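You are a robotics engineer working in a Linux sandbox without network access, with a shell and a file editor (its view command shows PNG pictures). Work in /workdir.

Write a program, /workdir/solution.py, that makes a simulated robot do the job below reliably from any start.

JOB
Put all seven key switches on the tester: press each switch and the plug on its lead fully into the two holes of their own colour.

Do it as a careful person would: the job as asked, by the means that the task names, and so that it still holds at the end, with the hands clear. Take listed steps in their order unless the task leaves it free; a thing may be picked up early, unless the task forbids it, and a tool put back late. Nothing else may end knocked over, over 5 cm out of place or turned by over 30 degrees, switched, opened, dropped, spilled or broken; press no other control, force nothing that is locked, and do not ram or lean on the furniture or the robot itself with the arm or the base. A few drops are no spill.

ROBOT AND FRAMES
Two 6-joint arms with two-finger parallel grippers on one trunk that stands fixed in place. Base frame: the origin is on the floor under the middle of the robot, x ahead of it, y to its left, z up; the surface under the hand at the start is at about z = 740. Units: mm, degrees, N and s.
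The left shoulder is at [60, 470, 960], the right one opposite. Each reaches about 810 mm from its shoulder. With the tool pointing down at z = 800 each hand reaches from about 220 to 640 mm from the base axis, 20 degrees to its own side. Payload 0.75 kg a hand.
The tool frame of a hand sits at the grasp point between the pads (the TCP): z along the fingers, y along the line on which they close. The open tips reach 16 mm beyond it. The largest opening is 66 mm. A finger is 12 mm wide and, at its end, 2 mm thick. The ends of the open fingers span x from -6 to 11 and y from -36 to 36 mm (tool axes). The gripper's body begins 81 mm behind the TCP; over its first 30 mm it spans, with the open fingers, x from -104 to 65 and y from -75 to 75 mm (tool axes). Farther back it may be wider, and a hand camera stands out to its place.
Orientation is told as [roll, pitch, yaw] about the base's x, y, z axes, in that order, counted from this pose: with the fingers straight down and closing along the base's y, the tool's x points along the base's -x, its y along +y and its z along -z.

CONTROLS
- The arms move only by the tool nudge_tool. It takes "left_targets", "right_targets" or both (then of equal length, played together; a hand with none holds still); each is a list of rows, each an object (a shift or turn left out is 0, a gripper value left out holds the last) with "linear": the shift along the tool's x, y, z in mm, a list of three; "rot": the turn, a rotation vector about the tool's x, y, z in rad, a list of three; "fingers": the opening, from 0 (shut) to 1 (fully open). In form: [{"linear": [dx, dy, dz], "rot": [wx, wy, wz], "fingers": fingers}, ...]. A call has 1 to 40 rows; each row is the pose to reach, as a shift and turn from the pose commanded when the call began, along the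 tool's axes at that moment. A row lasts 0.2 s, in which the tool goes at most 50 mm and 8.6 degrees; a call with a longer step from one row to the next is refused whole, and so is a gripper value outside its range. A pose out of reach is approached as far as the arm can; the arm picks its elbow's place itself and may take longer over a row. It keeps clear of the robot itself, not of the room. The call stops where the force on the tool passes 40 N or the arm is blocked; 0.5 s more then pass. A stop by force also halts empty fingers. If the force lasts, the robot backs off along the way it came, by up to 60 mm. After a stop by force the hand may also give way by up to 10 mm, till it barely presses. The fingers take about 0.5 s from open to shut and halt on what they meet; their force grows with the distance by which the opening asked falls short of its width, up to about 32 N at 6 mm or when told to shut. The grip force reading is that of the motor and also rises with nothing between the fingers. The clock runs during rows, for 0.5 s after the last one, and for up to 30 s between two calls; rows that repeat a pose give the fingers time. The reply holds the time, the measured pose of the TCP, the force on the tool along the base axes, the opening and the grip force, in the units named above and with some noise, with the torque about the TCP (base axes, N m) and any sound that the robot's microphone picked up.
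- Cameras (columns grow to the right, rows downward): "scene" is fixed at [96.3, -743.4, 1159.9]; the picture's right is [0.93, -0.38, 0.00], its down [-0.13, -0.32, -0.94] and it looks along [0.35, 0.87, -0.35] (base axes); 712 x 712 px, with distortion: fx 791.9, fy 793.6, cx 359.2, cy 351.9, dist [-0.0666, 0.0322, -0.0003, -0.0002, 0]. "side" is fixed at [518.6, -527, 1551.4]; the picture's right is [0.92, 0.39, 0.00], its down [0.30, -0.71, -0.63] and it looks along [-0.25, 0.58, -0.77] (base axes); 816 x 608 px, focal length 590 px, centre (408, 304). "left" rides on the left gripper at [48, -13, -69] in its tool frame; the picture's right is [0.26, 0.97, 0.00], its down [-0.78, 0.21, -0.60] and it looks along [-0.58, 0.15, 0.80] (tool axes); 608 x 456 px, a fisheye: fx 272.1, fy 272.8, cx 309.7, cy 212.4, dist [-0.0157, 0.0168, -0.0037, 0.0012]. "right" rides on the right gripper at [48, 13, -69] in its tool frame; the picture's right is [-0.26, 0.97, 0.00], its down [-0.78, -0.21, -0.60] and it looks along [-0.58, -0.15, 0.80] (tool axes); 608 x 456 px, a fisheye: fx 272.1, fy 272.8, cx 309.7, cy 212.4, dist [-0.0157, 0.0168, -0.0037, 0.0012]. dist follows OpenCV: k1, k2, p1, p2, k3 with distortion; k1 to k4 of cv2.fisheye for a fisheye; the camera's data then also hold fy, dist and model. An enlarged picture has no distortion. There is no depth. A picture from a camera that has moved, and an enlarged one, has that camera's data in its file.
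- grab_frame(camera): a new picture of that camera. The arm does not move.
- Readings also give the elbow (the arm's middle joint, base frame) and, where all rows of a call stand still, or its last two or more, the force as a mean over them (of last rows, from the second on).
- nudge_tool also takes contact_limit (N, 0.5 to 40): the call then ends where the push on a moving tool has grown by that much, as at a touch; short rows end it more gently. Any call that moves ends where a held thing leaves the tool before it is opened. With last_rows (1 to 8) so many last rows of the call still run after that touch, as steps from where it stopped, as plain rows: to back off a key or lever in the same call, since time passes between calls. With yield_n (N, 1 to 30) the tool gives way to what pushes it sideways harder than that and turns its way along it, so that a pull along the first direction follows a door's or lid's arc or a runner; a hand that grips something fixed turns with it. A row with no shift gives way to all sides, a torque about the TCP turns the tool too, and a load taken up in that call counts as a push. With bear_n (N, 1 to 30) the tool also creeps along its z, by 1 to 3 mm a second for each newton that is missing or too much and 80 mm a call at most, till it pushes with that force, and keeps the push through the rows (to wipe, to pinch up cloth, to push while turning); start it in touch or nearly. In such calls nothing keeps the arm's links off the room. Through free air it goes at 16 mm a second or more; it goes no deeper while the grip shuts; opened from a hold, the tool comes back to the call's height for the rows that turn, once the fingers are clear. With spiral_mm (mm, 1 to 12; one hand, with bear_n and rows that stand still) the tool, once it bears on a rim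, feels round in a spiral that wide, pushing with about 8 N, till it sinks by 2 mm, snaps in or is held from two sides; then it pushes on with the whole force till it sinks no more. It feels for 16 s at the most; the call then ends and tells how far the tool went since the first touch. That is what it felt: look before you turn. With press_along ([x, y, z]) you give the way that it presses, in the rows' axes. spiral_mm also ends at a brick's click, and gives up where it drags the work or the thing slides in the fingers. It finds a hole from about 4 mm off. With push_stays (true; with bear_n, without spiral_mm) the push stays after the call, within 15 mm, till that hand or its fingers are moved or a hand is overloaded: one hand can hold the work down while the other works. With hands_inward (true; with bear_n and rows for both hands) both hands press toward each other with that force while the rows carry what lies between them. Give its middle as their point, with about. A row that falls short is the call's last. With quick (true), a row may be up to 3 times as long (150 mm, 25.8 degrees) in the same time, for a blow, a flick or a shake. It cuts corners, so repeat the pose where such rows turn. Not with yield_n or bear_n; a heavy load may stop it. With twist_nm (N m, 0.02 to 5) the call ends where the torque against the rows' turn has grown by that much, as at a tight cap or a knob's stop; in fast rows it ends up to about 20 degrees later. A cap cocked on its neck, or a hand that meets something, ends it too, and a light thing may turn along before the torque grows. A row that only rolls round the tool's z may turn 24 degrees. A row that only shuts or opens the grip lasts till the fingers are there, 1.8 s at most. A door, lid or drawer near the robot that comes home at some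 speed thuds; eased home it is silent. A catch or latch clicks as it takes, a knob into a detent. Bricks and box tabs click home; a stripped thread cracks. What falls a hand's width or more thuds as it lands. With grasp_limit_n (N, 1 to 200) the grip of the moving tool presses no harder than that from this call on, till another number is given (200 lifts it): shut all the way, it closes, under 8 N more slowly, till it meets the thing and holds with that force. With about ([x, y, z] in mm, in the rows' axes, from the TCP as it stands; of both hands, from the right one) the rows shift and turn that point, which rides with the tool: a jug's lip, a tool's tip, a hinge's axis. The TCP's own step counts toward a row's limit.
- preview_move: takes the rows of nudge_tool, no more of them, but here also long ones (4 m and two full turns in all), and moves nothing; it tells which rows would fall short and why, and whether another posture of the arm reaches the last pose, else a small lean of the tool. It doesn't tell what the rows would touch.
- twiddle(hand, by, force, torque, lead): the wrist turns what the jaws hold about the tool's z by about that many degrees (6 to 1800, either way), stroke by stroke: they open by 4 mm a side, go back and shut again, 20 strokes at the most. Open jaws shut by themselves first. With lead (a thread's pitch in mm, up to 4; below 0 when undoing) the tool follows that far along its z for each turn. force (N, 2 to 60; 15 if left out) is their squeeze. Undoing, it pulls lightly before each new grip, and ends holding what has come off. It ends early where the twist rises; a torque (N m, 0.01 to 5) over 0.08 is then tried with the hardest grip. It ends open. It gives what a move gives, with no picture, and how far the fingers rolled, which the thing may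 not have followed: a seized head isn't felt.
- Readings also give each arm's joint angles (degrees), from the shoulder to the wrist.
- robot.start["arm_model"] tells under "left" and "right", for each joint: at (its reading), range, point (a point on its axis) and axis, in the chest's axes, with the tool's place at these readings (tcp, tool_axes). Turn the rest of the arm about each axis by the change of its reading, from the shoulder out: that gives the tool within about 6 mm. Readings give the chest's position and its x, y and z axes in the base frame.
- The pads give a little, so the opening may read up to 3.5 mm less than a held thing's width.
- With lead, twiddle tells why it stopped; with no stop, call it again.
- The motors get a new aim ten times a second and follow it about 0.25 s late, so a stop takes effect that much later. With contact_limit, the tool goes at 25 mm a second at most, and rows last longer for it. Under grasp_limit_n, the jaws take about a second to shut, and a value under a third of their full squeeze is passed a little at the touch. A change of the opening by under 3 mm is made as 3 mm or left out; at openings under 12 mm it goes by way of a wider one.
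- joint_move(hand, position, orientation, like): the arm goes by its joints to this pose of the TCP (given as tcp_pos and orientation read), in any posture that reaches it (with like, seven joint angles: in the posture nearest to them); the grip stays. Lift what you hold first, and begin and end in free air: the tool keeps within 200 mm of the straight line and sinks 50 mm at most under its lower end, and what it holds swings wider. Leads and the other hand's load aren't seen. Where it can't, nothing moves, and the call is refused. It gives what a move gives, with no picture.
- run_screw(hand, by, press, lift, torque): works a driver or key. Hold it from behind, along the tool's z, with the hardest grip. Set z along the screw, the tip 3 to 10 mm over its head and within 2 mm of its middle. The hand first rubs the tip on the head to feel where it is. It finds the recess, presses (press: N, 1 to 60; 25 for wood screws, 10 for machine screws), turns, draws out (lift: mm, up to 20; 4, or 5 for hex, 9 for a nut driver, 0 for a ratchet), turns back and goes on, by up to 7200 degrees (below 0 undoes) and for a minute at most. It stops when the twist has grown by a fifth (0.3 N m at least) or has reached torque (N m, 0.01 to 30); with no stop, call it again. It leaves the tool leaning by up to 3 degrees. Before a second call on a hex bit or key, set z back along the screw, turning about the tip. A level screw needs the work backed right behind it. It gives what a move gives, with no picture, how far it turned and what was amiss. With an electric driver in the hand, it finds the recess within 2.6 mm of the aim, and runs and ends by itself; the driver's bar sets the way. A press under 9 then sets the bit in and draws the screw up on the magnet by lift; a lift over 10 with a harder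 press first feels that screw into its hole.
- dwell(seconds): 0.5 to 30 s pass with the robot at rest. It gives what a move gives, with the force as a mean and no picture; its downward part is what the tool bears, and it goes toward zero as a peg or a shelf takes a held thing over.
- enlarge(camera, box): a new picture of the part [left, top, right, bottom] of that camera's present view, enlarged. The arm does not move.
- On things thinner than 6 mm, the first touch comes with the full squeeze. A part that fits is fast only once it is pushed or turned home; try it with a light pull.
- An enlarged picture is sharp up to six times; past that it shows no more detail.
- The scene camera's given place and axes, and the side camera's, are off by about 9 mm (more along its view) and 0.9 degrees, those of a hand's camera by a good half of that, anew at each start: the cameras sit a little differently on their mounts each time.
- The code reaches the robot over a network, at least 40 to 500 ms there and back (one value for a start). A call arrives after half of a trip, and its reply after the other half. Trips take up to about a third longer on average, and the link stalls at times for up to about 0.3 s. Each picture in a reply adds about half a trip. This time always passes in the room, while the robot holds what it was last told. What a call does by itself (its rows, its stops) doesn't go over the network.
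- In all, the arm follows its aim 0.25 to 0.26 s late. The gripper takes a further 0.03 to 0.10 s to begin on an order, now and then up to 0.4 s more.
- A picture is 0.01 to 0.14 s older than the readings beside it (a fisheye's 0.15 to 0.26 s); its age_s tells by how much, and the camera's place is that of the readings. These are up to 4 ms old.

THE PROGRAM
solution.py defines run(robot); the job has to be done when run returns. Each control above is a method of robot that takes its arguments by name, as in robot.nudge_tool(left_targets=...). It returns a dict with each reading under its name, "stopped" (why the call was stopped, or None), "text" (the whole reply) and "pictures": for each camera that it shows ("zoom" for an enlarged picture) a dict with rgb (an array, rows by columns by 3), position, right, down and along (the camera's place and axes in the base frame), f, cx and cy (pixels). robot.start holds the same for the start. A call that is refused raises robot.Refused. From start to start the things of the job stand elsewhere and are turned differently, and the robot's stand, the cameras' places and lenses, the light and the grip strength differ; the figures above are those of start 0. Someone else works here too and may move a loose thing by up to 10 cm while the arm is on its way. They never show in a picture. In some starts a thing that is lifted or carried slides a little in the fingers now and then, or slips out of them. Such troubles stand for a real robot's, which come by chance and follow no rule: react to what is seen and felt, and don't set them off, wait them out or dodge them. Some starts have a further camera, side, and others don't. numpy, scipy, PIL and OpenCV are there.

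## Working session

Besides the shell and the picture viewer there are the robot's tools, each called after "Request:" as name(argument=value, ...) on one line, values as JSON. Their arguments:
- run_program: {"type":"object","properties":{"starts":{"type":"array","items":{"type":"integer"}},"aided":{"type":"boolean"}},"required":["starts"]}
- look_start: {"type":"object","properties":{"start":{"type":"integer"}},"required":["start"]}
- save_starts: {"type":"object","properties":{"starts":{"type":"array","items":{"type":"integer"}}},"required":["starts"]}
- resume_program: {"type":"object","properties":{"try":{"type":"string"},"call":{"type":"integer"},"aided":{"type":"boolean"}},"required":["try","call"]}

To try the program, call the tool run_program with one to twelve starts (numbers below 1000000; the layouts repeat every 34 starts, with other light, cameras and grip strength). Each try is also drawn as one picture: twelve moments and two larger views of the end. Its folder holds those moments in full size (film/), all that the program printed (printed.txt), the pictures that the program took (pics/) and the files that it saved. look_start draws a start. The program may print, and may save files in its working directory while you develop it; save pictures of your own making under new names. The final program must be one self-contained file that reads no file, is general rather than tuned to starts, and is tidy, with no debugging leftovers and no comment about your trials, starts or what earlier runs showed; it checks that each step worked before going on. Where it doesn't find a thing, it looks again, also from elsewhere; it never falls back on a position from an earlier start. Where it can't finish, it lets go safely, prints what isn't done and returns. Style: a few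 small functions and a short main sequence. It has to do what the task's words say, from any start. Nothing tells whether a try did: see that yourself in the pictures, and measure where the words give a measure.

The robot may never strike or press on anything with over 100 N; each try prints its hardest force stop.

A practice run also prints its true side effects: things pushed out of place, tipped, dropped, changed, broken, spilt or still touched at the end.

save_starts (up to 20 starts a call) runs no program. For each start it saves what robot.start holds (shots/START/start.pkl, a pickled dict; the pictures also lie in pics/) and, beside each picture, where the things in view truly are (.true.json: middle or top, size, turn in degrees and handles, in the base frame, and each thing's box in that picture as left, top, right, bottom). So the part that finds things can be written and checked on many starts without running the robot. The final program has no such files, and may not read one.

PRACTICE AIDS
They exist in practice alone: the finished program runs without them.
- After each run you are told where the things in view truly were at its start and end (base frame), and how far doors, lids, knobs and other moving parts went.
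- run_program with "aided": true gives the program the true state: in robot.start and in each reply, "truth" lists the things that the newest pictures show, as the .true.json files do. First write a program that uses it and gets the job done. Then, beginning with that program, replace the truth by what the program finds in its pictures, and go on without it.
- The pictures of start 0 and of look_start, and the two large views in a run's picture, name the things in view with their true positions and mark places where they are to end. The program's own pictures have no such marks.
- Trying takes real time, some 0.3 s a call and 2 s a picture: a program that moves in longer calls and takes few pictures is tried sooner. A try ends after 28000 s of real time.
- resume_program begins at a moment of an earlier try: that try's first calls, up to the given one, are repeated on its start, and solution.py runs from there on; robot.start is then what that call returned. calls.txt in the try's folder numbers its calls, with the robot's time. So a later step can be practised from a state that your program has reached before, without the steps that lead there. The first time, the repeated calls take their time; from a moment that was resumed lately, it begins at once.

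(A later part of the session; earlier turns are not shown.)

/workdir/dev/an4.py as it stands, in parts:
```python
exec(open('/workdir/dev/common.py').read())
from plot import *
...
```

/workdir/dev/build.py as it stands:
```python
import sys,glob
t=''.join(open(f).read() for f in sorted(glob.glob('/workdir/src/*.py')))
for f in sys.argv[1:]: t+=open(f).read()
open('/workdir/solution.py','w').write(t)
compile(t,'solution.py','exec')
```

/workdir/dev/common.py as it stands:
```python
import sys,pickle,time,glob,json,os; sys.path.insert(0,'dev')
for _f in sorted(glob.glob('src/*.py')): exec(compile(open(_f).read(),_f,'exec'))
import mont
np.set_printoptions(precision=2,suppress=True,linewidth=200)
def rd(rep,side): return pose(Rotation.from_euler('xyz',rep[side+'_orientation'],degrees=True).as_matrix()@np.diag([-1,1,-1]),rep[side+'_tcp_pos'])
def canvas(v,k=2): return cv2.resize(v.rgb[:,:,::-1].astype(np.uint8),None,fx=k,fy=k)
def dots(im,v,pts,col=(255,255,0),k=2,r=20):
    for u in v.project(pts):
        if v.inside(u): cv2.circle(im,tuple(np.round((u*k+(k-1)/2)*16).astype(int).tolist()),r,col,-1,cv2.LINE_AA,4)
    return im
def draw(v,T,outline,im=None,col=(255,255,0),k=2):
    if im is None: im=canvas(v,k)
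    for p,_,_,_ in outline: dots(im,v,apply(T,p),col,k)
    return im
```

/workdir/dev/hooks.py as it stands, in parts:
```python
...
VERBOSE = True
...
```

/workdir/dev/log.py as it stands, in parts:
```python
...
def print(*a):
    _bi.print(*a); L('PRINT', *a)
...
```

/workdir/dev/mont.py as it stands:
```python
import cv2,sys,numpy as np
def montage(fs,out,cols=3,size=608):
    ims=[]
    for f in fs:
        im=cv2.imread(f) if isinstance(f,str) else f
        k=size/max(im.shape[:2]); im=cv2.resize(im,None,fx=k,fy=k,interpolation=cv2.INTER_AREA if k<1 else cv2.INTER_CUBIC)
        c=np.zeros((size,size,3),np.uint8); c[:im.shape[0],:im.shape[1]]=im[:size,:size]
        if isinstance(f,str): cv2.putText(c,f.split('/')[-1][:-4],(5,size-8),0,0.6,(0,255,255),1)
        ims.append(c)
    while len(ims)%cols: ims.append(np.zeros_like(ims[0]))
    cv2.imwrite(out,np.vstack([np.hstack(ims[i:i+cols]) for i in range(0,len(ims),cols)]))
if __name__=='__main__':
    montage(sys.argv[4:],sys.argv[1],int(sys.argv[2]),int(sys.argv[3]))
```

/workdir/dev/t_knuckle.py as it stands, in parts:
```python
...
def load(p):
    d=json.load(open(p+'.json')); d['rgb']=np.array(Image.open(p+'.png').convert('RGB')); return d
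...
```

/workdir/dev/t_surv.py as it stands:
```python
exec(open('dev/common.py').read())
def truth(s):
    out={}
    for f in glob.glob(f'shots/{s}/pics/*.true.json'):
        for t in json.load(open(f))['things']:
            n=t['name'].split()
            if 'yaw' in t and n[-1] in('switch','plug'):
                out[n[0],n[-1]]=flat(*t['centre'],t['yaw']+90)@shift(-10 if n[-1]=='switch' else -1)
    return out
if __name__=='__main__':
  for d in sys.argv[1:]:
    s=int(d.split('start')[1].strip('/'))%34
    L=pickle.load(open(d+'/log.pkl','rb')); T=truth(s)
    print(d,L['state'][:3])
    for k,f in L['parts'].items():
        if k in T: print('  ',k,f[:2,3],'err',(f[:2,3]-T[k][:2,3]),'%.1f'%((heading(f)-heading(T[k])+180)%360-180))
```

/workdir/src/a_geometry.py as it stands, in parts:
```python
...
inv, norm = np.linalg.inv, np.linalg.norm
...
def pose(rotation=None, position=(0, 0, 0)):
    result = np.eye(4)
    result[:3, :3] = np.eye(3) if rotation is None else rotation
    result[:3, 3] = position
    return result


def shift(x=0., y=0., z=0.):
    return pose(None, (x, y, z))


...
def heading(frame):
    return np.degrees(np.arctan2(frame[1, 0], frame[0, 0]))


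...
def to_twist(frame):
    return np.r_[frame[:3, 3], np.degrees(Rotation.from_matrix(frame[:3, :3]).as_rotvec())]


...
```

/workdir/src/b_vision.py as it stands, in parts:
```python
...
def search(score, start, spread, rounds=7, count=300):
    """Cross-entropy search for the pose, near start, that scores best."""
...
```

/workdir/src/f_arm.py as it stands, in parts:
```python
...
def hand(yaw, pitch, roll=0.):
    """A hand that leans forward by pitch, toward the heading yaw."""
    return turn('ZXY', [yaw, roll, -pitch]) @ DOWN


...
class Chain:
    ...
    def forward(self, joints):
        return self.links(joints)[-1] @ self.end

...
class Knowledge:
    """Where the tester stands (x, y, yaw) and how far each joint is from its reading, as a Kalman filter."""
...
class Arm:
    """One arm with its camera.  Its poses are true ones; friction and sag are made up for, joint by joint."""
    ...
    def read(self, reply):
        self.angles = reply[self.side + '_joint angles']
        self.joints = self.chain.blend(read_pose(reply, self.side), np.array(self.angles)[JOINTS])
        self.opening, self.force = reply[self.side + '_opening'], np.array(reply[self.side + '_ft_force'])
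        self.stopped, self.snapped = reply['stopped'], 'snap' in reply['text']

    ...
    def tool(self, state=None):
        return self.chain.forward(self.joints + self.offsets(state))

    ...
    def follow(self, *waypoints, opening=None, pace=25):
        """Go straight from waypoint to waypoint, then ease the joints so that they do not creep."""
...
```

```bash
cd /workdir; cat > dev/brief.sh <<'EOF'
#!/bin/bash
# brief log of a try
grep -v "^      c\|fit_part\|let go\|carried\|picked\|heard: snap\|missing \[\]" $1/log.txt | sed 's/ \+/ /g; s/the commanded pose.*//' | cut -c1-150
EOF
chmod +x dev/brief.sh; dev/brief.sh runs/023_start1 | head -70; echo; dev/brief.sh runs/023_start2 | head -12;  echo; dev/brief.sh runs/023_start4 | head -70
```

```text
[c18 t35 f8] MOVE left orange switch p5 cost 0.33 (345 211 750 | 16) to (502 450 750 | 0) roll 0
[c43 t89 f14] MOVE left purple switch p10 cost 2.15 (356 108 750 | -18) to (522 370 750 | 20) roll 0
[c71 t150 f20] MOVE right red switch p20 cost 0.73 (417 -114 750 | -9) to (362 -110 750 | -20) roll 0
[c105 t218 f30] MOVE left red switch p40 cost 0.73 (361 -109 750 | -23) HOME (459 221 777 | 5) roll 5
[c126 t264 f34] inserted; snapped True
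[c139 t289 f38] MOVE left red plug p15 cost 0.00 (450 162 746 | -10) HOME (472 184 777 | 6) roll 0
PRINT the tester is not where it was
[c167 t339 f45] MOVE left red plug p15 cost 0.00 (460 174 746 | -3) HOME (472 184 777 | 5) roll 0
PRINT the tester is not where it was
[c194 t388 f52] MOVE left red plug p15 cost 0.00 (458 172 747 | -4) HOME (471 184 777 | 6) roll 0
[c215 t422 f56] inserted; snapped True
[c228 t447 f60] MOVE left white switch p5 cost 0.30 (356 347 750 | 11) HOME (465 139 777 | 5) roll -10
[c250 t491 f64] inserted; snapped True
[c263 t516 f68] MOVE left white plug p35 cost 0.02 (463 77 747 | 2) HOME (480 100 777 | 5) roll 0
[c282 t548 f72] inserted; snapped True
[c295 t573 f76] MOVE right yellow switch p20 cost 0.28 (344 -4 750 | -24) to (582 -430 750 | 0) roll 0
[c323 t635 f82] MOVE right green switch p35 cost 0.49 (362 -213 750 | -18) HOME (473 55 777 | 6) roll 25
[c358 t706 f86] inserted; snapped True
[c371 t732 f90] MOVE left green plug p40 cost 0.50 (473 12 746 | -0) HOME (489 17 777 | 5) roll -20
[c424 t826 f96] inserted; snapped True
[c437 t852 f100] MOVE left orange switch p20 cost 0.72 (503 452 750 | -6) HOME (482 -29 777 | 5) roll -25
[c469 t918 f104] inserted; snapped True
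[c482 t943 f108] MOVE right orange plug p40 cost 0.05 (481 -92 746 | -5) HOME (496 -68 777 | 6) roll 0
[c505 t983 f112] inserted; snapped True
[c518 t1007 f116] MOVE right blue switch p5 cost 0.16 (396 -323 750 | 12) HOME (490 -111 777 | 5) roll 25
[c539 t1050 f120] inserted; snapped True
[c552 t1074 f124] MOVE right blue plug p15 cost 0.00 (490 -156 747 | 11) HOME (504 -150 777 | 5) roll 10
PRINT the tester is not where it was
[c580 t1124 f131] MOVE right blue plug p20 cost 0.00 (483 -160 747 | 2) HOME (504 -150 777 | 5) roll 0
PRINT the tester is not where it was
[c608 t1174 f138] MOVE right blue plug p20 cost 0.00 (486 -160 746 | 3) HOME (504 -151 777 | 5) roll 0
PRINT the tester is not where it was
[c635 t1222 f145] MOVE right blue plug p20 cost 0.00 (485 -160 747 | 4) HOME (504 -151 777 | 6) roll 0
PRINT the tester is not where it was
[c663 t1271 f152] MOVE right blue plug p20 cost 0.00 (485 -162 747 | 1) HOME (504 -150 777 | 6) roll 0
PRINT the tester is not where it was
[c691 t1321 f159] MOVE right blue plug p20 cost 0.00 (485 -162 747 | 3) HOME (504 -150 777 | 6) roll 0
PRINT the tester is not where it was
[c721 t1374 f166] MOVE right blue plug p20 cost 0.00 (482 -163 746 | 1) HOME (503 -150 777 | 6) roll 0
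PRINT the tester is not where it was
[c749 t1424 f173] MOVE right blue plug p20 cost 0.00 (482 -164 746 | 1) HOME (504 -150 777 | 6) roll 0
[c769 t1456 f177] inserted; snapped True
[c782 t1480 f181] MOVE right yellow switch p15 cost 0.00 (579 -424 750 | 4) HOME (497 -195 777 | 6) roll 0
PRINT the tester is not where it was
[c814 t1544 f188] MOVE right yellow switch p15 cost 0.00 (461 -199 750 | 0) HOME (497 -195 777 | 6) roll 0
[c835 t1586 f192] inserted; snapped True
[c848 t1611 f196] MOVE right yellow plug p10 cost 0.00 (493 -257 747 | 5) HOME (511 -234 777 | 6) roll 0
[c871 t1648 f200] inserted; snapped True
[c884 t1672 f204] MOVE left purple switch p25 cost 0.86 (525 368 750 | 12) to (342 -70 750 | -40) roll 0
[c911 t1732 f210] MOVE right purple switch p20 cost 0.30 (341 -69 750 | -44) HOME (505 -278 777 | 6) roll -10
PRINT the tester is not where it was
[c940 t1793 f217] MOVE right purple switch p10 cost 0.01 (464 -282 750 | 2) HOME (505 -278 777 | 6) roll 0
PRINT the tester is not where it was
[c971 t1853 f224] MOVE right purple switch p10 cost 0.00 (467 -279 750 | 5) HOME (505 -278 777 | 6) roll 0
PRINT the tester is not where it was
[c1001 t1911 f231] MOVE right purple switch p10 cost 0.01 (465 -278 750 | 5) HOME (505 -278 777 | 6) roll 0
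PRINT the tester is not where it was
[c1031 t1970 f238] MOVE right purple switch p10 cost 0.03 (463 -282 750 | 7) HOME (505 -278 777 | 6) roll 0
PRINT the tester is not where it was
[c1063 t2031 f245] MOVE right purple switch p10 cost 0.00 (467 -280 750 | 5) HOME (505 -278 777 | 6) roll 0
PRINT the tester is not where it was
[c1094 t2091 f252] MOVE right purple switch p10 cost 0.00 (466 -278 750 | 3) HOME (505 -278 777 | 6) roll 0
PRINT the tester is not where it was
[c1123 t2148 f259] MOVE right purple switch p10 cost 0.01 (466 -279 750 | 7) HOME (505 -278 777 | 6) roll 0
PRINT the tester is not where it was
[c1153 t2206 f266] MOVE right purple switch p10 cost 0.00 (469 -277 750 | 3) HOME (506 -278 777 | 6) roll 0
PRINT the tester is not where it was
[c1182 t2264 f273] MOVE right purple switch p10 cost 0.00 (468 -278 750 | 2) HOME (506 -278 777 | 6) roll 0
PRINT the tester is not where it was
[c1211 t2321 f280] MOVE right purple switch p10 cost 0.00 (468 -280 750 | 5) HOME (506 -278 777 | 6) roll 0

[c18 t34 f8] MOVE left orange switch p5 cost 0.19 (349 212 750 | -28) to (526 501 750 | 0) roll 0
[c43 t88 f14] MOVE right red switch p25 cost 0.15 (287 -114 750 | 6) to (286 21 750 | 0) roll 0
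 ~ 60 stopped in row 3 (right hand): the force on the tool passed its limit at 44 N (the readings are from after the stop); 
Traceback (most recent call last):
 File "solution.py", line 1246, in run
 try: _run(_ROBOT[0])
 ~~~~^^^^^^^^^^^
 File "solution.py", line 1146, in run
 clear_hand(arm)
 ~~~~~~~~~~^^^^^
 File "solution.py", line 1118, in clear_hand
 withdraw(arm)

[c18 t39 f8] MOVE left orange switch p5 cost 0.48 (298 202 750 | 33) to (410 515 750 | 0) roll 0
[c43 t101 f14] MOVE right red plug p40 cost 2.26 (286 -170 746 | 21) to (270 175 746 | 40) roll 0
PRINT the red plug was not gripped
[c66 t139 f20] MOVE right red switch p5 cost 1.08 (255 -127 750 | 26) to (350 -125 750 | -20) roll 0
PRINT the red switch was not gripped
[c89 t178 f26] MOVE right red plug p40 cost 2.24 (287 -171 746 | 21) to (270 175 746 | 40) roll 0
PRINT the red plug is not where it was
[c101 t204 f31] MOVE right red plug p40 cost 2.28 (286 -171 747 | 20) to (270 175 746 | 40) roll 0
PRINT the red plug is not where it was
[c113 t232 f36] MOVE right red plug p40 cost 2.29 (286 -171 746 | 21) to (270 175 746 | 40) roll 0
PRINT the red plug is not where it was
[c143 t282 f50] survey 12 missing [('blue', 'plug'), ('blue', 'switch')] tester [417.84 -18.18 5.53]
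[c143 t282 f50] MOVE right red switch p5 cost 1.07 (257 -129 750 | 28) to (350 -125 750 | -20) roll 0
PRINT the red switch was not gripped
[c166 t322 f56] MOVE right red plug p40 cost 2.24 (287 -171 746 | 22) to (270 175 746 | 40) roll 0
PRINT the red plug was not gripped
[c189 t360 f62] MOVE right red plug p35 cost 2.27 (287 -172 747 | 25) to (270 175 746 | 40) roll 0
PRINT the red plug was not gripped
[c212 t399 f68] MOVE right red switch p5 cost 1.22 (258 -128 750 | 26) to (270 -165 750 | -40) roll 0
 ~ 213 stopped in row 13 (right hand): the arm was blocked (arm near the robot's body); 
PRINT the right arm was stopped: stopped in row 13 (right hand): the arm was blocked (arm near the robot's body); 
[c224 t426 f72] MOVE right red switch p5 cost 1.04 (257 -128 750 | 28) to (350 -125 750 | -20) roll 0
 ~ 231 stopped in row 4 (right hand): the force on the tool passed its limit at 40 N (the readings are from after the stop); 
PRINT the right arm was stopped: stopped in row 4 (right hand): the force on the tool passed its limit at 40 N (the readings are from after the stop);
[c242 t464 f78] MOVE right red switch p5 cost 1.06 (263 -137 750 | 22) to (350 -125 750 | -20) roll 0
[c270 t530 f84] MOVE left red switch p40 cost 0.99 (341 -146 750 | -25) HOME (369 251 777 | 5) roll 0
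[c298 t596 f88] inserted; snapped True
[c311 t624 f92] MOVE left red plug p5 cost 0.00 (362 196 746 | -6) HOME (381 214 777 | 6) roll 0
[c335 t670 f96] inserted; snapped True
[c348 t696 f100] MOVE right purple switch p20 cost 0.49 (302 78 750 | -7) to (470 -505 750 | 0) roll 0
[c376 t768 f106] MOVE left white switch p5 cost 0.13 (422 400 750 | -24) HOME (375 169 777 | 6) roll 0
[c402 t826 f110] inserted; snapped True
[c415 t853 f114] MOVE left white plug p20 cost 0.00 (374 114 746 | 5) HOME (390 130 777 | 6) roll 0
[c435 t891 f118] inserted; snapped True
[c448 t918 f122] MOVE right yellow switch p10 cost 0.80 (269 -24 750 | 17) to (490 -385 750 | 40) roll 0
[c476 t986 f128] MOVE right green switch p10 cost 0.69 (266 -245 750 | 28) HOME (383 85 777 | 6) roll 25
[c504 t1048 f132] inserted; snapped True
[c517 t1076 f136] MOVE left green plug p25 cost 0.20 (387 49 747 | 15) HOME (398 46 777 | 5) roll -5
[c539 t1118 f140] inserted; snapped True
[c552 t1145 f144] MOVE left orange switch p5 cost 0.17 (416 517 750 | -6) HOME (391 1 777 | 5) roll -25
[c580 t1210 f148] inserted; snapped True
[c593 t1238 f152] MOVE right orange plug p20 cost 0.00 (393 -62 746 | -2) HOME (406 -38 777 | 6) roll 10
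[c615 t1280 f156] inserted; snapped True
[c628 t1307 f160] MOVE right blue switch p5 cost 0.32 (372 -377 750 | 34) HOME (399 -82 777 | 5) roll 10
PRINT the tester is not where it was
[c660 t1379 f167] MOVE right blue switch p20 cost 0.00 (363 -90 750 | 0) HOME (399 -82 777 | 5) roll 0
[c695 t1454 f171] inserted; snapped True
[c708 t1482 f175] MOVE right blue plug p15 cost 0.00 (396 -145 746 | 1) HOME (413 -121 777 | 5) roll 0
[c730 t1523 f179] inserted; snapped True
[c743 t1549 f183] MOVE right yellow switch p5 cost 0.00 (484 -382 750 | 31) HOME (406 -166 777 | 5) roll 0
PRINT the tester is not where it was
[c772 t1616 f190] MOVE right yellow switch p10 cost 0.01 (368 -169 750 | 9) HOME (407 -166 777 | 5) roll 0
PRINT the tester is not where it was
[c801 t1681 f197] MOVE right yellow switch p10 cost 0.02 (368 -169 750 | 11) HOME (407 -166 777 | 5) roll 0
PRINT the tester is not where it was
[c830 t1746 f204] MOVE right yellow switch p10 cost 0.00 (369 -169 750 | 7) HOME (407 -167 777 | 5) roll 0
PRINT the tester is not where it was
[c859 t1811 f211] MOVE right yellow switch p10 cost 0.01 (369 -171 750 | 10) HOME (407 -166 777 | 5) roll 0
PRINT the tester is not where it was
[c888 t1876 f218] MOVE right yellow switch p10 cost 0.00 (368 -170 750 | 8) HOME (407 -167 777 | 5) roll 0
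PRINT the tester is not where it was
[c917 t1941 f225] MOVE right yellow switch p10 cost 0.00 (372 -169 750 | 9) HOME (407 -167 777 | 5) roll 0
PRINT the tester is not where it was
[c946 t2006 f232] MOVE right yellow switch p10 cost 0.00 (371 -170 750 | 9) HOME (408 -167 777 | 5) roll 0
PRINT the tester is not where it was
[c975 t2071 f239] MOVE right yellow switch p10 cost 0.02 (372 -171 750 | 11) HOME (408 -167 777 | 5) roll 0
PRINT the tester is not where it was
[c1004 t2136 f246] MOVE right yellow switch p10 cost 0.01 (371 -171 750 | 10) HOME (408 -167 777 | 5) roll 0
PRINT the tester is not where it was
[c1033 t2201 f253] MOVE right yellow switch p10 cost 0.01 (371 -169 750 | 11) HOME (408 -167 777 | 5) roll 0
```

```bash
cd /workdir/runs && python3 ../dev/mont.py ../tmp/a.png 3 500 023_start1/fit_041.jpg 023_start1/fit_127.jpg 023_start1/fit_184.jpg 023_start1/fit_213.jpg 023_start4/fit_163.jpg 023_start4/fit_186.jpg
```

```text
(no output)
```

View /workdir/tmp/a.png

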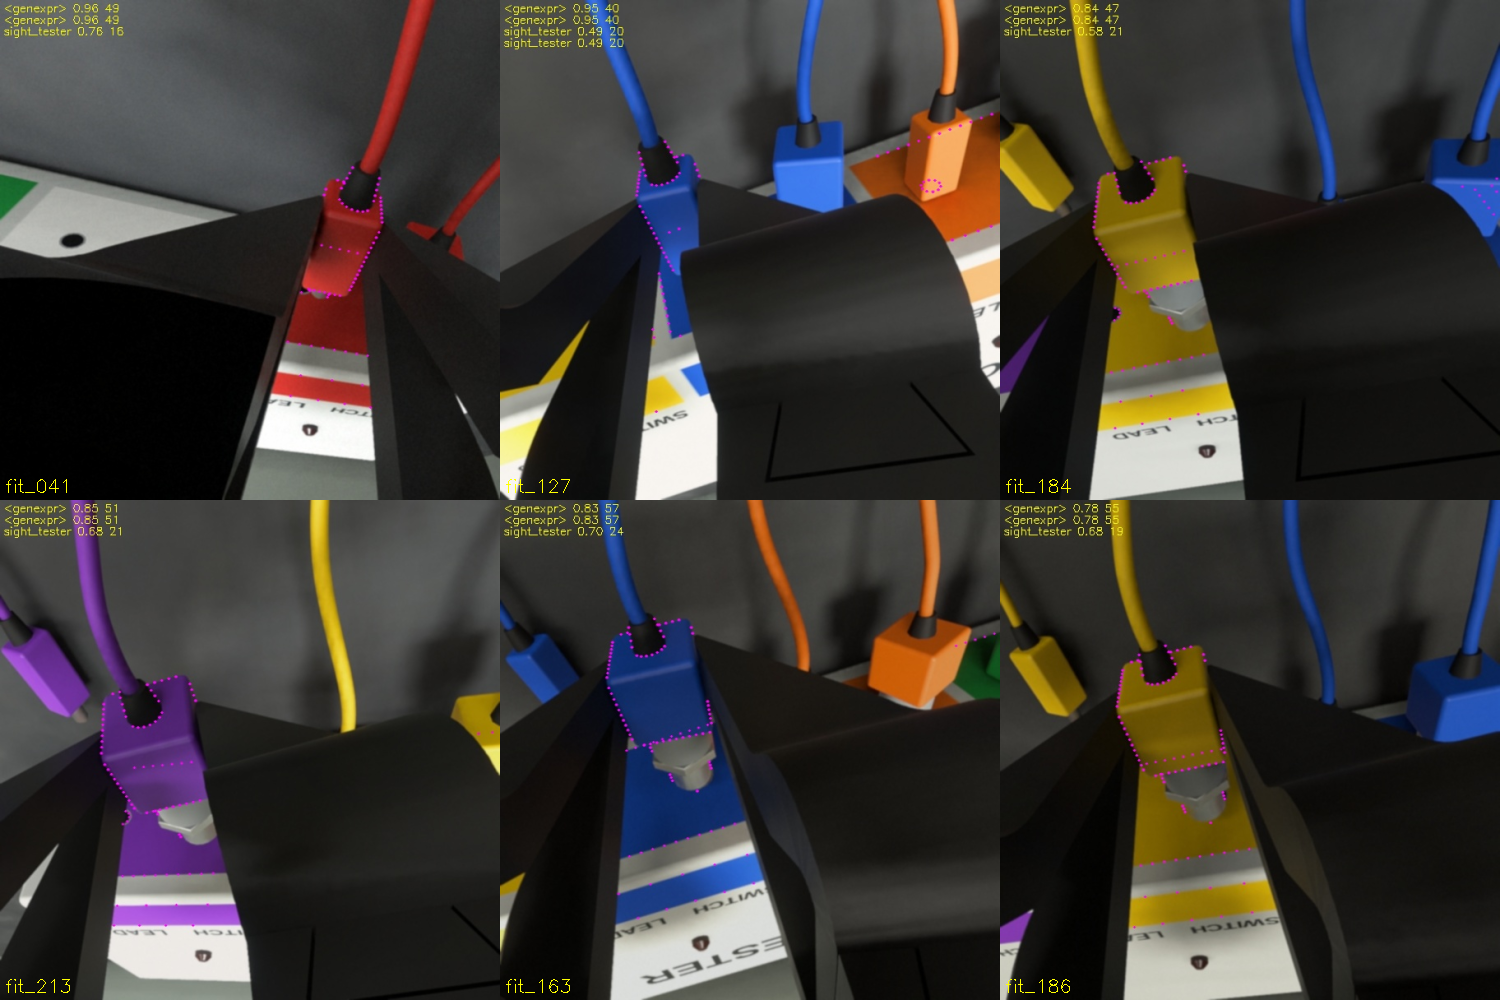

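```bash
cd /workdir/runs && sed -n 8,22p 023_start2/log.txt | cut -c1-200; tail -8 023_start2/calls.txt; sed -n 8,32p 023_start4/log.txt | cut -c1-170; ls 023_start2/film; python3 ../dev/mont.py ../tmp/a.png 3 500 023_start4/fit_015.jpg 023_start4/fit_016.jpg 023_start4/fit_021.jpg 023_start4/fit_022.jpg 023_start4/fit_027.jpg $(ls 023_start2/film/* | tail -3 | head -1)
```

```text
[c43 t88 f14] survey 14 missing [] tester [494.78  -2.71   1.87]
[c43 t88 f14] MOVE right red switch p25 cost 0.15 (287 -114 750 | 6) to (286 21 750 | 0) roll 0
    fit_part f15 agree 0.86 [-0.2  -3.19 -0.31 -0.73  0.72 -4.01]
    fit_part f16 agree 0.91 [-0.18  0.42  0.29  0.43 -1.22  0.49]
[c50 t99 f16]   picked; opening 18.9 off [ 0.5  0.   0.8  0.  -0.   0. ] force [-1.1 -2.1 -0.5]
[c53 t114 f16]   carried; opening 18.9
[c58 t121 f16]   let go
      ~ 60 stopped in row 3 (right hand): the force on the tool passed its limit at 44 N (the readings are from after the stop); the commanded pose is now the measured one
Traceback (most recent call last):
  File "solution.py", line 1246, in run
    try: _run(_ROBOT[0])
         ~~~~^^^^^^^^^^^
  File "solution.py", line 1146, in run
    clear_hand(arm)
    ~~~~~~~~~~^^^^^
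53 113.6 s nudge_tool
54 115.0 s nudge_tool
55 116.4 s nudge_tool
56 118.2 s nudge_tool
57 119.8 s nudge_tool
58 120.6 s nudge_tool
59 122.2 s nudge_tool
60 123.3 s nudge_tool
[c43 t101 f14] survey 14 missing [] tester [416.69 -16.24   5.51]
[c43 t101 f14] MOVE right red plug p40 cost 2.26 (286 -170 746 | 21) to (270 175 746 | 40) roll 0
    fit_part f15 agree 0.85 [ 3.27 -0.94  0.67  0.27 -1.2   2.11]
    fit_part f16 agree 0.84 [ 0.    0.06 -0.23  0.05  0.05  0.05]
[c56 t125 f16]   let go
PRINT the red plug was not gripped
[c66 t139 f20] survey 14 missing [] tester [416.77 -17.08   5.49]
[c66 t139 f20] MOVE right red switch p5 cost 1.08 (255 -127 750 | 26) to (350 -125 750 | -20) roll 0
    fit_part f21 agree 0.83 [-0.25  0.01 -0.98  0.27  1.   -2.01]
    fit_part f22 agree 0.82 [-0.02 -0.04 -0.09 -0.08 -0.01 -0.  ]
[c79 t156 f22]   let go
PRINT the red switch was not gripped
[c89 t178 f26] survey 14 missing [] tester [417.19 -16.95   5.38]
[c89 t178 f26] MOVE right red plug p40 cost 2.24 (287 -171 746 | 21) to (270 175 746 | 40) roll 0
    fit_part f27 agree 0.03 [-6.95  3.68 -2.34  0.01 -5.02 -1.53]
PRINT the red plug is not where it was
[c101 t204 f31] survey 14 missing [] tester [417.39 -16.92   5.35]
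[c101 t204 f31] MOVE right red plug p40 cost 2.28 (286 -171 747 | 20) to (270 175 746 | 40) roll 0
    fit_part f32 agree 0.21 [ 2.93 -1.85  0.95 -1.01  0.9   1.86]
PRINT the red plug is not where it was
[c113 t232 f36] survey 14 missing [] tester [417.65 -17.09   5.36]
[c113 t232 f36] MOVE right red plug p40 cost 2.29 (286 -171 746 | 21) to (270 175 746 | 40) roll 0
    fit_part f37 agree 0.73 [ 2.35 -0.77  1.06  0.04 -0.52  1.61]
    fit_part f38 agree 0.11 [ 0.43  0.    0.27 -0.27 -0.07  0.25]
PRINT the red plug is not where it was
00_0s.png
01_11s.png
02_24s.png
03_31s.png
04_44s.png
05_56s.png
06_68s.png
07_81s.png
08_93s.png
09_99s.png
10_114s.png
11_123s.png
```

View /workdir/tmp/a.png

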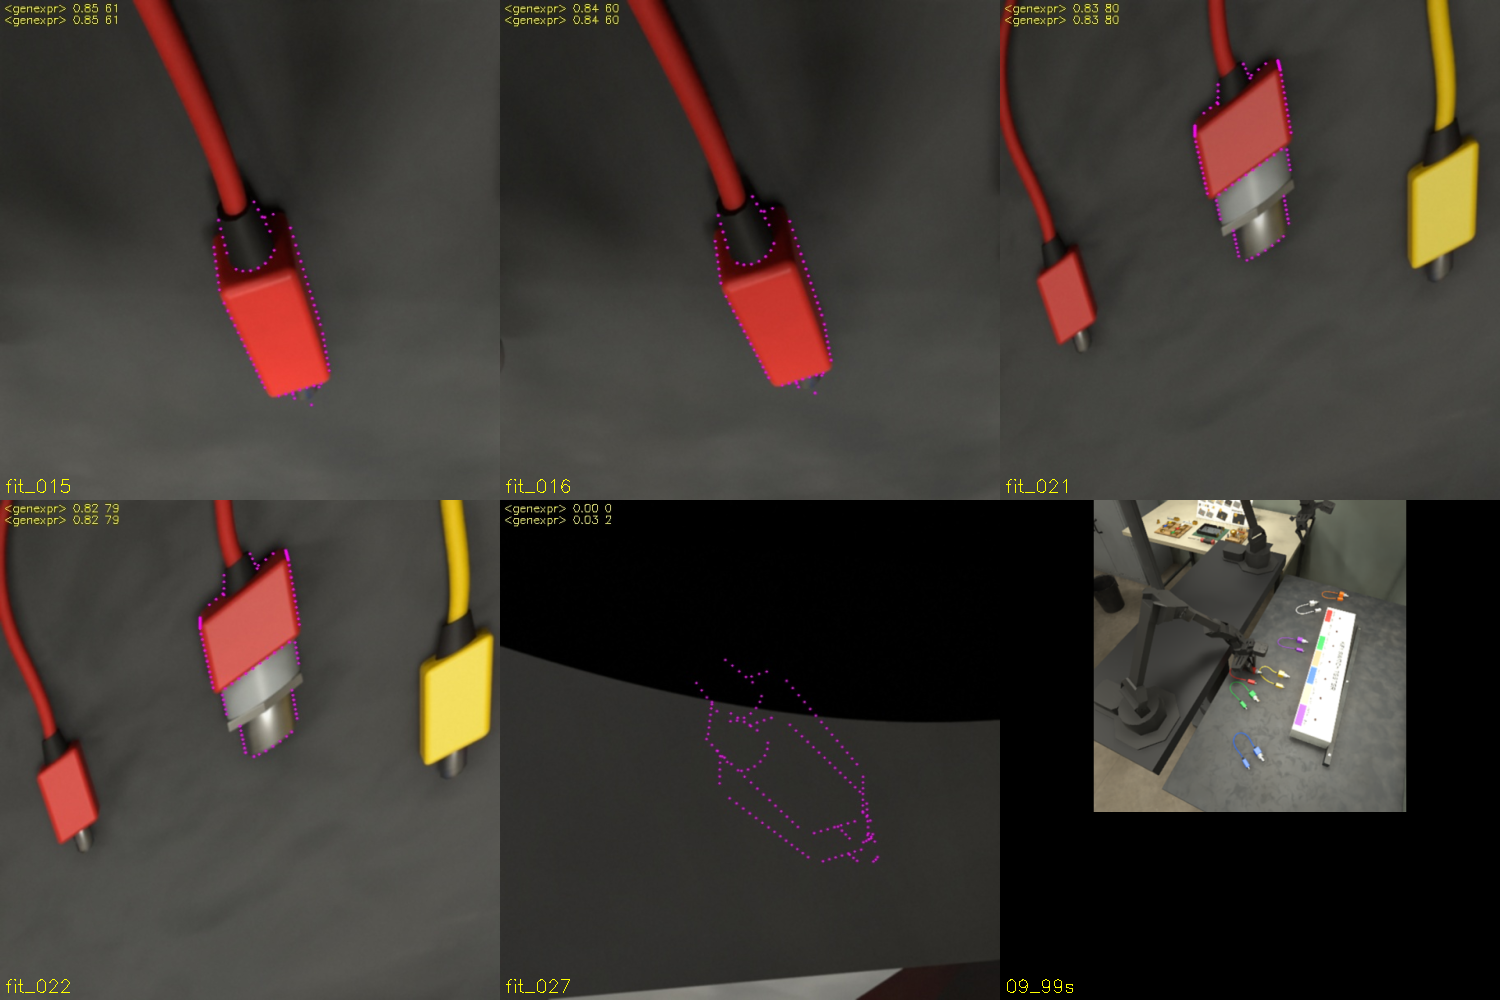

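```bash
cd /workdir && python3 dev/mont.py tmp/a.png 2 800 runs/023_start2/film/10_114s.png runs/023_start2/film/11_123s.png; cat dev/probe_base.py | head -50; grep -rn "preview" dev/*.py | head
```

```text
import numpy as np, cv2, pickle, time, os
from scipy.spatial.transform import Rotation as Rot
R0=np.diag([-1.,1.,-1.])
def rpy(r,p,y): return Rot.from_euler('xyz',[r,p,y],degrees=True).as_matrix()@R0
class Arm:
    def __init__(s,robot,side):
        s.r=robot; s.side=side; s.read(robot.start); s.cp=s.p.copy(); s.cR=s.R.copy()
    def read(s,rep):
        s.rep=rep; s.p=np.array(rep[s.side+'_tcp_pos']); s.R=rpy(*rep[s.side+'_orientation'])
    def go(s,p,R=None,fingers=None,step=30,hold=1,**kw):
        R=s.cR if R is None else R
        d=s.cR.T@(np.array(p,float)-s.cp); w=Rot.from_matrix(s.cR.T@R).as_rotvec()
        n=int(max(1,np.ceil(np.linalg.norm(d)/step),np.ceil(np.linalg.norm(w)/0.1)))
        rows=[{'linear':(d*min(1,(i+1)/n)).tolist(),'rot':(w*min(1,(i+1)/n)).tolist()} for i in range(n+hold)]
        if fingers is not None:
            for r in rows: r['fingers']=fingers
        t=time.time()
        rep=s.r.nudge_tool(**{s.side+'_targets':rows},**kw)
        s.cp=np.array(p,float); s.cR=R; s.read(rep)
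        print(s.side,'cmd',np.round(s.cp,1),'err',np.round(s.p-s.cp,1),'rot',np.round(np.degrees(Rot.from_matrix(s.R@s.cR.T).as_rotvec()),1),'F',rep[s.side+'_ft_force'],'open',rep[s.side+'_opening'],rep[s.side+'_gripper_force'],rep['stopped'],'t',rep['time_s'],'real %.1f'%(time.time()-t),list(rep.get('pictures',{})))
        return rep
    def settle(s,p,R=None,n=4,tol=0.7,**kw):
        R=s.cR if R is None else R
        p=np.array(p,float)
        s.go(p+(s.cp-s.p)*0.5,R,**kw)
        for i in range(n):
            e=p-s.p; w=Rot.from_matrix(R@s.R.T).as_rotvec()
            if np.linalg.norm(e)<tol: break
            s.go(s.cp+e,Rot.from_rotvec(w).as_matrix()@s.cR)
        print('settled',np.round(s.p-p,1))
def ypr(yaw,pitch,roll=0):
    return Rot.from_euler('ZXY',[yaw,roll,-pitch],degrees=True).as_matrix()@R0
START={'pictures':{'scene':{'position': np.array([  96.3, -743.4, 1159.9]), 'right': [ 0.9267, -0.3759,  0.    ], 'down': [-0.1302, -0.3211, -0.9381], 'along': [ 0.3526,  0.8693, -0.3465], 'f': 791.9, 'cx': 359.2, 'cy': 351.9}}}
def zoom_at(robot,cam,p,half):
    c=START['pictures'][cam]
    q=np.array([c['right'],c['down'],c['along']])@(np.array(p)-c['position'])
    u=q[:2]/q[2]*c['f']+[c['cx'],c['cy']]; h=half*c['f']/q[2]
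    return robot.enlarge(camera=cam,box=[int(u[0]-h),int(u[1]-h),int(u[0]+h),int(u[1]+h)])
def show(rep,key):
    for t in rep.get('truth',[]):
        if key in t['name'] and 'lead' not in t['name']: print('    ',t['name'],t['centre'],t.get('yaw'),t.get('tilt'))
dev/exp3.py:24:    print(robot.preview_move(right_targets=[dict(linear=[1,0,0])])['text'])
```

View /workdir/tmp/a.png

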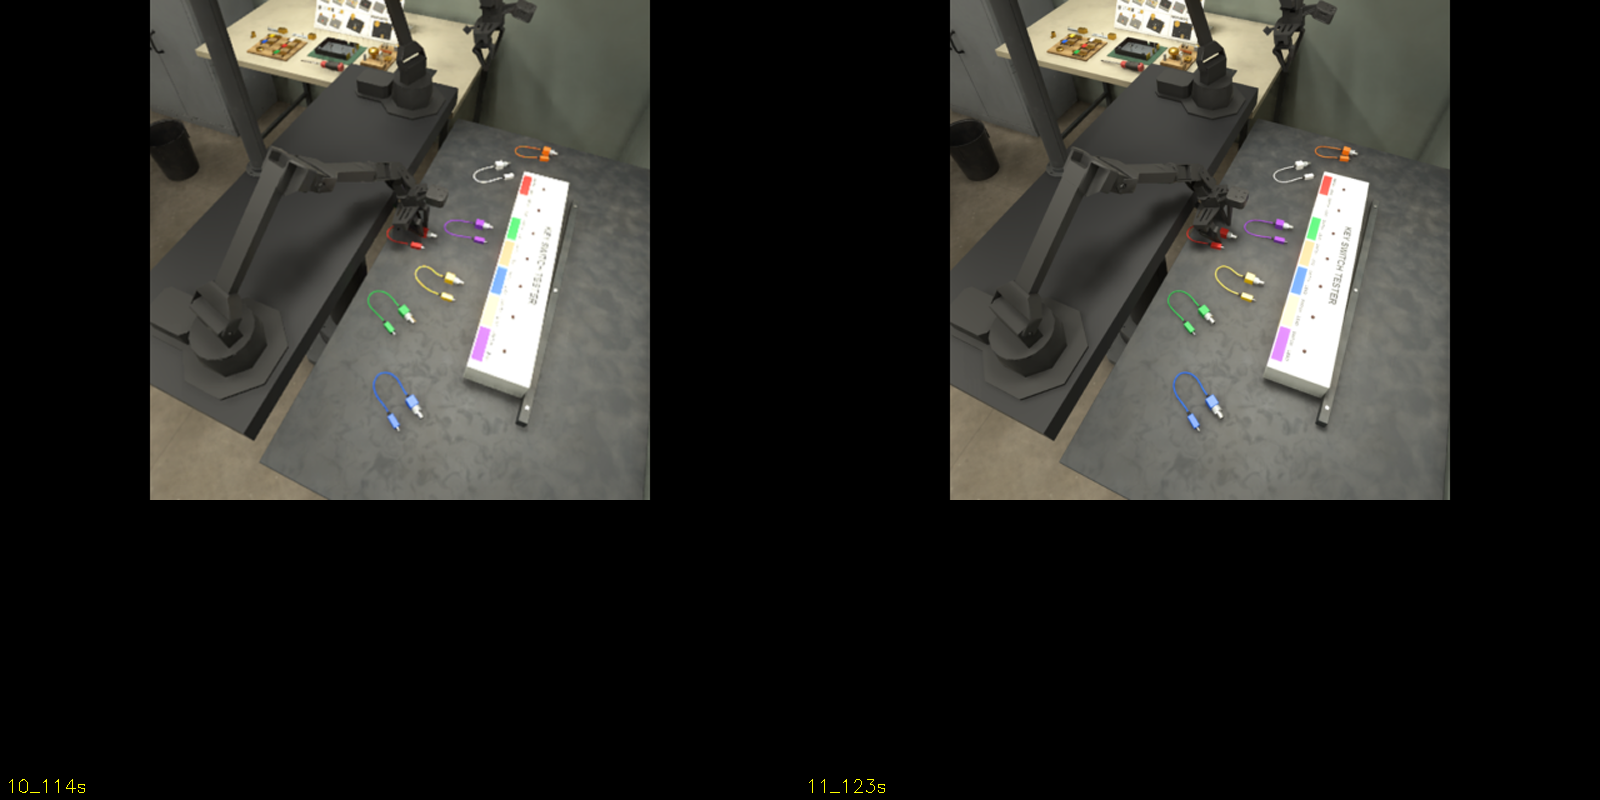

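```bash
cd /workdir && cat > dev/exp6.py <<'EOF'

def run(robot):
    global VERBOSE; VERBOSE=False
    known=Knowledge(); arm=Arm(robot,'right',known)
    arm.follow(shift(360,-200,900)@hand(0,10))
    here=arm.chain.forward(arm.aim)
    out=[]
    def rows(poses): 
        return [dict(linear=t[:3].tolist(),rot=np.radians(t[3:]).tolist()) for t in (to_twist(inv(here)@p) for p in poses)]
    for y in(-300,-120,20):
      for z in (752,790,830,870,920):
        for pitch in(0,10,20,30,40):
          for yaw in(-40,0,40):
            poses=[shift(380-6*i,y,z)@hand(yaw,pitch) for i in range(40)]
            try: t=robot.preview_move(right_targets=rows(poses))['text']
            except Exception as e: t=str(e)
            out.append((y,z,pitch,yaw,t))
    _pk.dump(out,open('log.pkl','wb'))
    print(out[40][4][:1500])
EOF
python3 dev/build.py dev/hooks.py dev/exp6.py
```

```text
(no output)
```

Request:
run_program(starts=[4])

```text
start 4: the program ran to its end; ended at 87 s after 227 calls; force stops 0; side effects: none; picture: runs/024_start4/film.png
truly, at the start (base frame, mm): red switch lead middle [216.0, -169.0, 744.0]; red key switch middle [265.0, -117.0, 750.0], turned -65.0 degrees; red test plug middle [288.0, -163.0, 746.0], turned -65.0 degrees; white switch lead middle [347.0, 409.0, 744.0]; white key switch middle [418.0, 405.0, 750.0], turned -115.0 degrees; white test plug middle [398.0, 358.0, 746.0], turned -115.0 degrees; green switch lead middle [232.0, -289.0, 744.0]; green key switch middle [274.0, -232.0, 750.0], turned -59.0 degrees; green test plug middle [303.0, -275.0, 746.0], turned -59.0 degrees; orange switch lead middle [258.0, 160.0, 744.0]; orange key switch middle [303.0, 215.0, 750.0], turned -62.0 degrees;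 orange test plug middle [329.0, 170.0, 746.0], turned -62.0 degrees; blue switch lead middle [347.0, -424.0, 744.0]; blue key switch middle [384.0, -363.0, 750.0], turned -54.0 degrees; blue test plug middle [416.0, -404.0, 746.0], turned -54.0 degrees; yellow switch lead middle [223.0, -62.0, 744.0]
truly, at the end (base frame, mm): red switch lead middle [216.0, -169.0, 744.0]; red key switch middle [265.0, -117.0, 750.0], turned -65.0 degrees; red test plug middle [288.0, -163.0, 746.0], turned -65.0 degrees; white switch lead middle [347.0, 409.0, 744.0]; white key switch middle [418.0, 405.0, 750.0], turned -115.0 degrees; white test plug middle [398.0, 358.0, 746.0], turned -115.0 degrees; green switch lead middle [232.0, -289.0, 744.0]; green key switch middle [274.0, -232.0, 750.0], turned -59.0 degrees; green test plug middle [303.0, -275.0, 746.0], turned -59.0 degrees; orange switch lead middle [258.0, 160.0, 744.0]; orange key switch middle [303.0, 215.0, 750.0], turned -62.0 degrees; orange test plug middle [329.0, 170.0, 746.0], turned -62.0 degrees; blue switch lead middle [347.0, -424.0, 744.0]; blue key switch middle [384.0, -363.0, 750.0], turned -54.0 degrees; blue test plug middle [416.0, -404.0, 746.0], turned -54.0 degrees; yellow switch lead middle [223.0, -62.0, 744.0]
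right hand would fall short: row 32, 33, 34, 35, 36, 37, 38, 39, 40 (row 32: the arm would meet the robot's body; short by 4.0 mm and 0.0 degrees; no clear posture reaches the last pose from here)
```

```bash
cd /workdir && cat > dev/t_keep.py <<'EOF'
exec(open('dev/common.py').read())
import re
out=pickle.load(open(sys.argv[1]+'/log.pkl','rb'))
D={}
for y,z,p,yaw,t in out:
    m=re.search(r'\(row (\d+): ([^;]*); short by ([\d.]+) mm and ([\d.]+)',t)
    if not m: D[y,z,p,yaw]='  -  '; continue
    r=int(m[1]); x=380-6*(r-1)+(float(m[3]) if float(m[3])<8 else 0)
    D[y,z,p,yaw]='%4.0f%s'%(x,' ' if 'body' in m[2] else '*')
for y in sorted({k[0] for k in D}):
    print('y',y,'   pitch 0,10,20,30,40 x yaw -40,0,40')
    for z in sorted({k[1] for k in D}):
        print(z,' | '.join(''.join(D[y,z,p,yaw] for yaw in(-40,0,40)) for p in(0,10,20,30,40)))
print({re.search(r'\(row (\d+): ([^;]*)',t)[2] for *_,t in out if '(row' in t})
EOF
python3 dev/t_keep.py runs/024_start4
```

```text
y -300    pitch 0,10,20,30,40 x yaw -40,0,40
752  230  243  230  |  249  248  249  |  261  260  260  |  273  276  380* |  283  293  380*
790  236  205  236  |  236  206  236  |  242  222  242  |  255  276  380* |  260  272  270 
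830  216  182  216  |  217  192  217  |  212  194  212  |  224  198  259* |  229  203  380*
870   -    -    -   |   -    -    -   |   -    -    -   |   -    -    -   |   -    -   260*
920   -    -    -   |   -    -    -   |   -    -    -   |   -    -    -   |   -    -    -  
y -120    pitch 0,10,20,30,40 x yaw -40,0,40
752  230  243  230  |  249  248  249  |  261  260  261  |  273  276  266  |  283  300  283 
790  236  204  236  |  236  206  236  |  249  222  242  |  255  276  264  |  260  272  270 
830  216  182  216  |  217  192  217  |  212  194  212  |  224  198  224  |  229  203  229 
870   -    -    -   |   -    -    -   |   -    -    -   |   -    -    -   |   -    -    -  
920   -    -    -   |   -    -    -   |   -    -    -   |   -    -    -   |   -    -    -  
y 20    pitch 0,10,20,30,40 x yaw -40,0,40
752  230  243  230  |  249  248  242  |  254  267  254  |  380* 276  266  |  380* 287  283 
790  235  204  235  |  380* 206  243  |  380* 222  242  |  385* 276  264  |  380* 281  270 
830  380* 380* 380* |  380* 380* 217  |  380* 194  212  |  380* 188  224  |  380* 194  229 
870  380* 380* 380* |  380* 380* 380* |  380* 380*  -   |  380* 380*  -   |  380*  -    -  
920  380* 380* 380* |  380* 380* 380* |  380* 380* 380* |  380* 380*  -   |  380*  -    -  
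{'joint 2 at its end (1 is at the shoulder)', "the arm can't take that pose from this posture", 'the arm would meet the other arm', "the arm would meet the robot's body", 'joint 4, 6 at its end (1 is at the shoulder)'}
```

```bash
cd /workdir && cat > dev/exp6.py <<'EOF'

def run(robot):
    global VERBOSE; VERBOSE=False
    known=Knowledge(); arm=Arm(robot,'right',known)
    arm.follow(shift(360,-200,900)@hand(0,10),opening=36)
    here=arm.chain.forward(arm.aim)
    out=[]
    def rows(poses): 
        return [dict(linear=t[:3].tolist(),rot=np.radians(t[3:]).tolist()) for t in (to_twist(inv(here)@p) for p in poses)]
    for y in(-200,):
      for z in (748,760,775,790,810):
        for pitch in(-20,-10,0,10,20,30):
          for yaw in(-60,-30,0,30,60):
            poses=[shift(305-3*i,y,z)@hand(yaw,pitch) for i in range(40)]
            try: t=robot.preview_move(right_targets=rows(poses))['text']
            except Exception as e: t=str(e)
            out.append((y,z,pitch,yaw,t))
    _pk.dump(out,open('log.pkl','wb'))
    arm.follow(shift(300,-200,800)@hand(0,30),opening=36); print(arm.reply['text'][:600])
    try: arm.follow(shift(200,-200,800)@hand(0,30))
    except Trouble as e: print(e)
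    print(arm.reply['text'][:600]); print(arm.tool()[:3,3])
    r=robot.nudge_tool(right_targets=[dict(linear=[0,0,0])]); print(r['text'][:300],r['right_tcp_pos'])
    r=robot.nudge_tool(right_targets=[dict(linear=[-20,0,0])]); print(r['text'][:300],r['right_tcp_pos'])
EOF
python3 dev/build.py dev/hooks.py dev/exp6.py; python3 - <<'EOF'
exec(open('/workdir/dev/t_surv.py').read().split("if __name__")[0].replace("dev/common","/workdir/dev/common"))
xs=sorted((round(f[0,3]),round(f[1,3]),round(heading(f)),s,k) for s in range(34) for k,f in truth(s).items())
print(xs[:14]); print(xs[-4:])
EOF
```

```text
[(256, -121, 25, 4, ('red', 'switch')), (265, -237, 31, 4, ('green', 'switch')), (267, -64, 13, 23, ('red', 'switch')), (273, -276, 29, 7, ('green', 'switch')), (274, -284, -30, 30, ('green', 'plug')), (274, -248, 34, 13, ('green', 'switch')), (274, -209, 1, 18, ('blue', 'switch')), (274, 309, -2, 5, ('orange', 'switch')), (283, 257, -2, 5, ('orange', 'plug')), (285, -115, 4, 2, ('red', 'switch')), (286, -261, 1, 18, ('blue', 'plug')), (287, -234, -23, 6, ('green', 'plug')), (287, -163, 25, 4, ('red', 'plug')), (287, -120, 25, 13, ('red', 'switch'))]
[(503, 400, -21, 29, ('white', 'switch')), (509, -439, 37, 29, ('blue', 'plug')), (517, -423, -13, 8, ('blue', 'plug')), (518, -369, -13, 8, ('blue', 'switch'))]
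```

Request:
run_program(starts=[4])

```text
start 4: the program ran to its end; ended at 66 s after 156 calls; force stops 0; side effects: none; picture: runs/025_start4/film.png
truly, at the start (base frame, mm): red switch lead middle [216.0, -169.0, 744.0]; red key switch middle [265.0, -117.0, 750.0], turned -65.0 degrees; red test plug middle [288.0, -163.0, 746.0], turned -65.0 degrees; white switch lead middle [347.0, 409.0, 744.0]; white key switch middle [418.0, 405.0, 750.0], turned -115.0 degrees; white test plug middle [398.0, 358.0, 746.0], turned -115.0 degrees; green switch lead middle [232.0, -289.0, 744.0]; green key switch middle [274.0, -232.0, 750.0], turned -59.0 degrees; green test plug middle [303.0, -275.0, 746.0], turned -59.0 degrees; orange switch lead middle [258.0, 160.0, 744.0]; orange key switch middle [303.0, 215.0, 750.0], turned -62.0 degrees; orange test plug middle [329.0, 170.0, 746.0], turned -62.0 degrees; blue switch lead middle [347.0, -424.0, 744.0]; blue key switch middle [384.0, -363.0, 750.0], turned -54.0 degrees; blue test plug middle [416.0, -404.0, 746.0], turned -54.0 degrees; yellow switch lead middle [223.0, -62.0, 744.0]
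truly, at the end (base frame, mm): red switch lead middle [216.0, -169.0, 744.0]; red key switch middle [265.0, -117.0, 750.0], turned -65.0 degrees; red test plug middle [288.0, -163.0, 746.0], turned -65.0 degrees; white switch lead middle [347.0, 409.0, 744.0]; white key switch middle [418.0, 405.0, 750.0], turned -115.0 degrees; white test plug middle [398.0, 358.0, 746.0], turned -115.0 degrees; green switch lead middle [232.0, -289.0, 744.0]; green key switch middle [274.0, -232.0, 750.0], turned -59.0 degrees; green test plug middle [303.0, -275.0, 746.0], turned -59.0 degrees; orange switch lead middle [258.0, 160.0, 744.0]; orange key switch middle [303.0, 215.0, 750.0], turned -62.0 degrees; orange test plug middle [329.0, 170.0, 746.0], turned -62.0 degrees; blue switch lead middle [347.0, -424.0, 744.0]; blue key switch middle [384.0, -363.0, 750.0], turned -54.0 degrees; blue test plug middle [416.0, -404.0, 746.0], turned -54.0 degrees; yellow switch lead middle [223.0, -62.0, 744.0]
time_s: 61.4
left_tcp_pos: [345.3, 80.3, 1016.1]
left_orientation: [0.7, 0.4, -0.1]
left_ft_force: [0.4, -0.5, -0.4]
left_moment: [0.02, -0.03, -0.02]
left_opening: 66.0
left_gripper_force: 0.1
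left_joint angles: [53.9, 26.3, 0.0, 61.2, -0.1, 93.4, 53.8]
left_elbow: [169.9, 319.8, 1203.1]
right_tcp_pos: [301.5, -198.2, 801.9]
right_orientation: [0.6, -30.2, -0.3]
right_ft_force: [1.9, 4.7, -1.6]
right_moment: [-0.11, -0.05, -0.12]
right_opening: 36.1
right_gripper_force: 0.1
right_joint angles: [62.4, 17.2, 0.0, 130.7, -59.8, 30.7, 114.9]
right_elbow: [127.0, -340.9, 1229.0]
right joints allow
time_s: 63.3
left_tcp_pos: [345.3, 80.2, 1016.2]
left_orientation: [0.7, 0.4, -0.1]
left_ft_force: [-1.2, 0.1, -0.3]
left_moment: [-0.01, 0.01, 0.0]
left_opening: 66.0
left_gripper_force: 0.2
left_joint angles: [53.9, 26.3, 0.0, 61.2, -0.1, 93.4, 53.8]
left_elbow: [169.9, 319.8, 1203.1]
right_tcp_pos: [220.4, -196.0, 806.0]
right_orientation: [1.6, -30.1, -0.9]
right_ft_force: [1.7, 4.7, -5.2]
right_moment: [0.13, 0.09, 0.14]
right_opening: 36.1
right_gripper_force: 0.0
right_joint angles: [77.4, 13.2, 0.0, 136.8, -56.5, 35.6, 126.5]
right_elbow: [87.0, -346.8, 1238.9]
right hand out of reach,
[ 220.41 -196.01  805.98]
time_s: 64.3
left_tcp_pos: [345.3, 80.3, 1016.2]
left_orientation: [0.7, 0.4, -0.1]
left_ft_force: [0.4, -0.9, 0.3]
left_mean force: [0.14, -0.19, -0.01]
left_moment: [-0.01, 0.03, -0.02]
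left_opening: 66.0
left_gripper_force: 0.1
left_joint angles: [53.9, 26.3, 0.0, 61.2, -0.1, 93.4, 53.8]
left_elb [220.2, -196.2, 806.0]
time_s: 65.4
left_tcp_pos: [345.3, 80.3, 1016.2]
left_orientation: [0.7, 0.3, -0.1]
left_ft_force: [-0.1, 1.2, 0.9]
left_moment: [0.0, 0.02, -0.01]
left_opening: 66.0
left_gripper_force: 0.1
left_joint angles: [53.9, 26.3, 0.0, 61.2, -0.1, 93.4, 53.8]
left_elbow: [169.9, 319.8, 1203.1]
right_tcp_pos [233.6, -201.6, 812.8]
```

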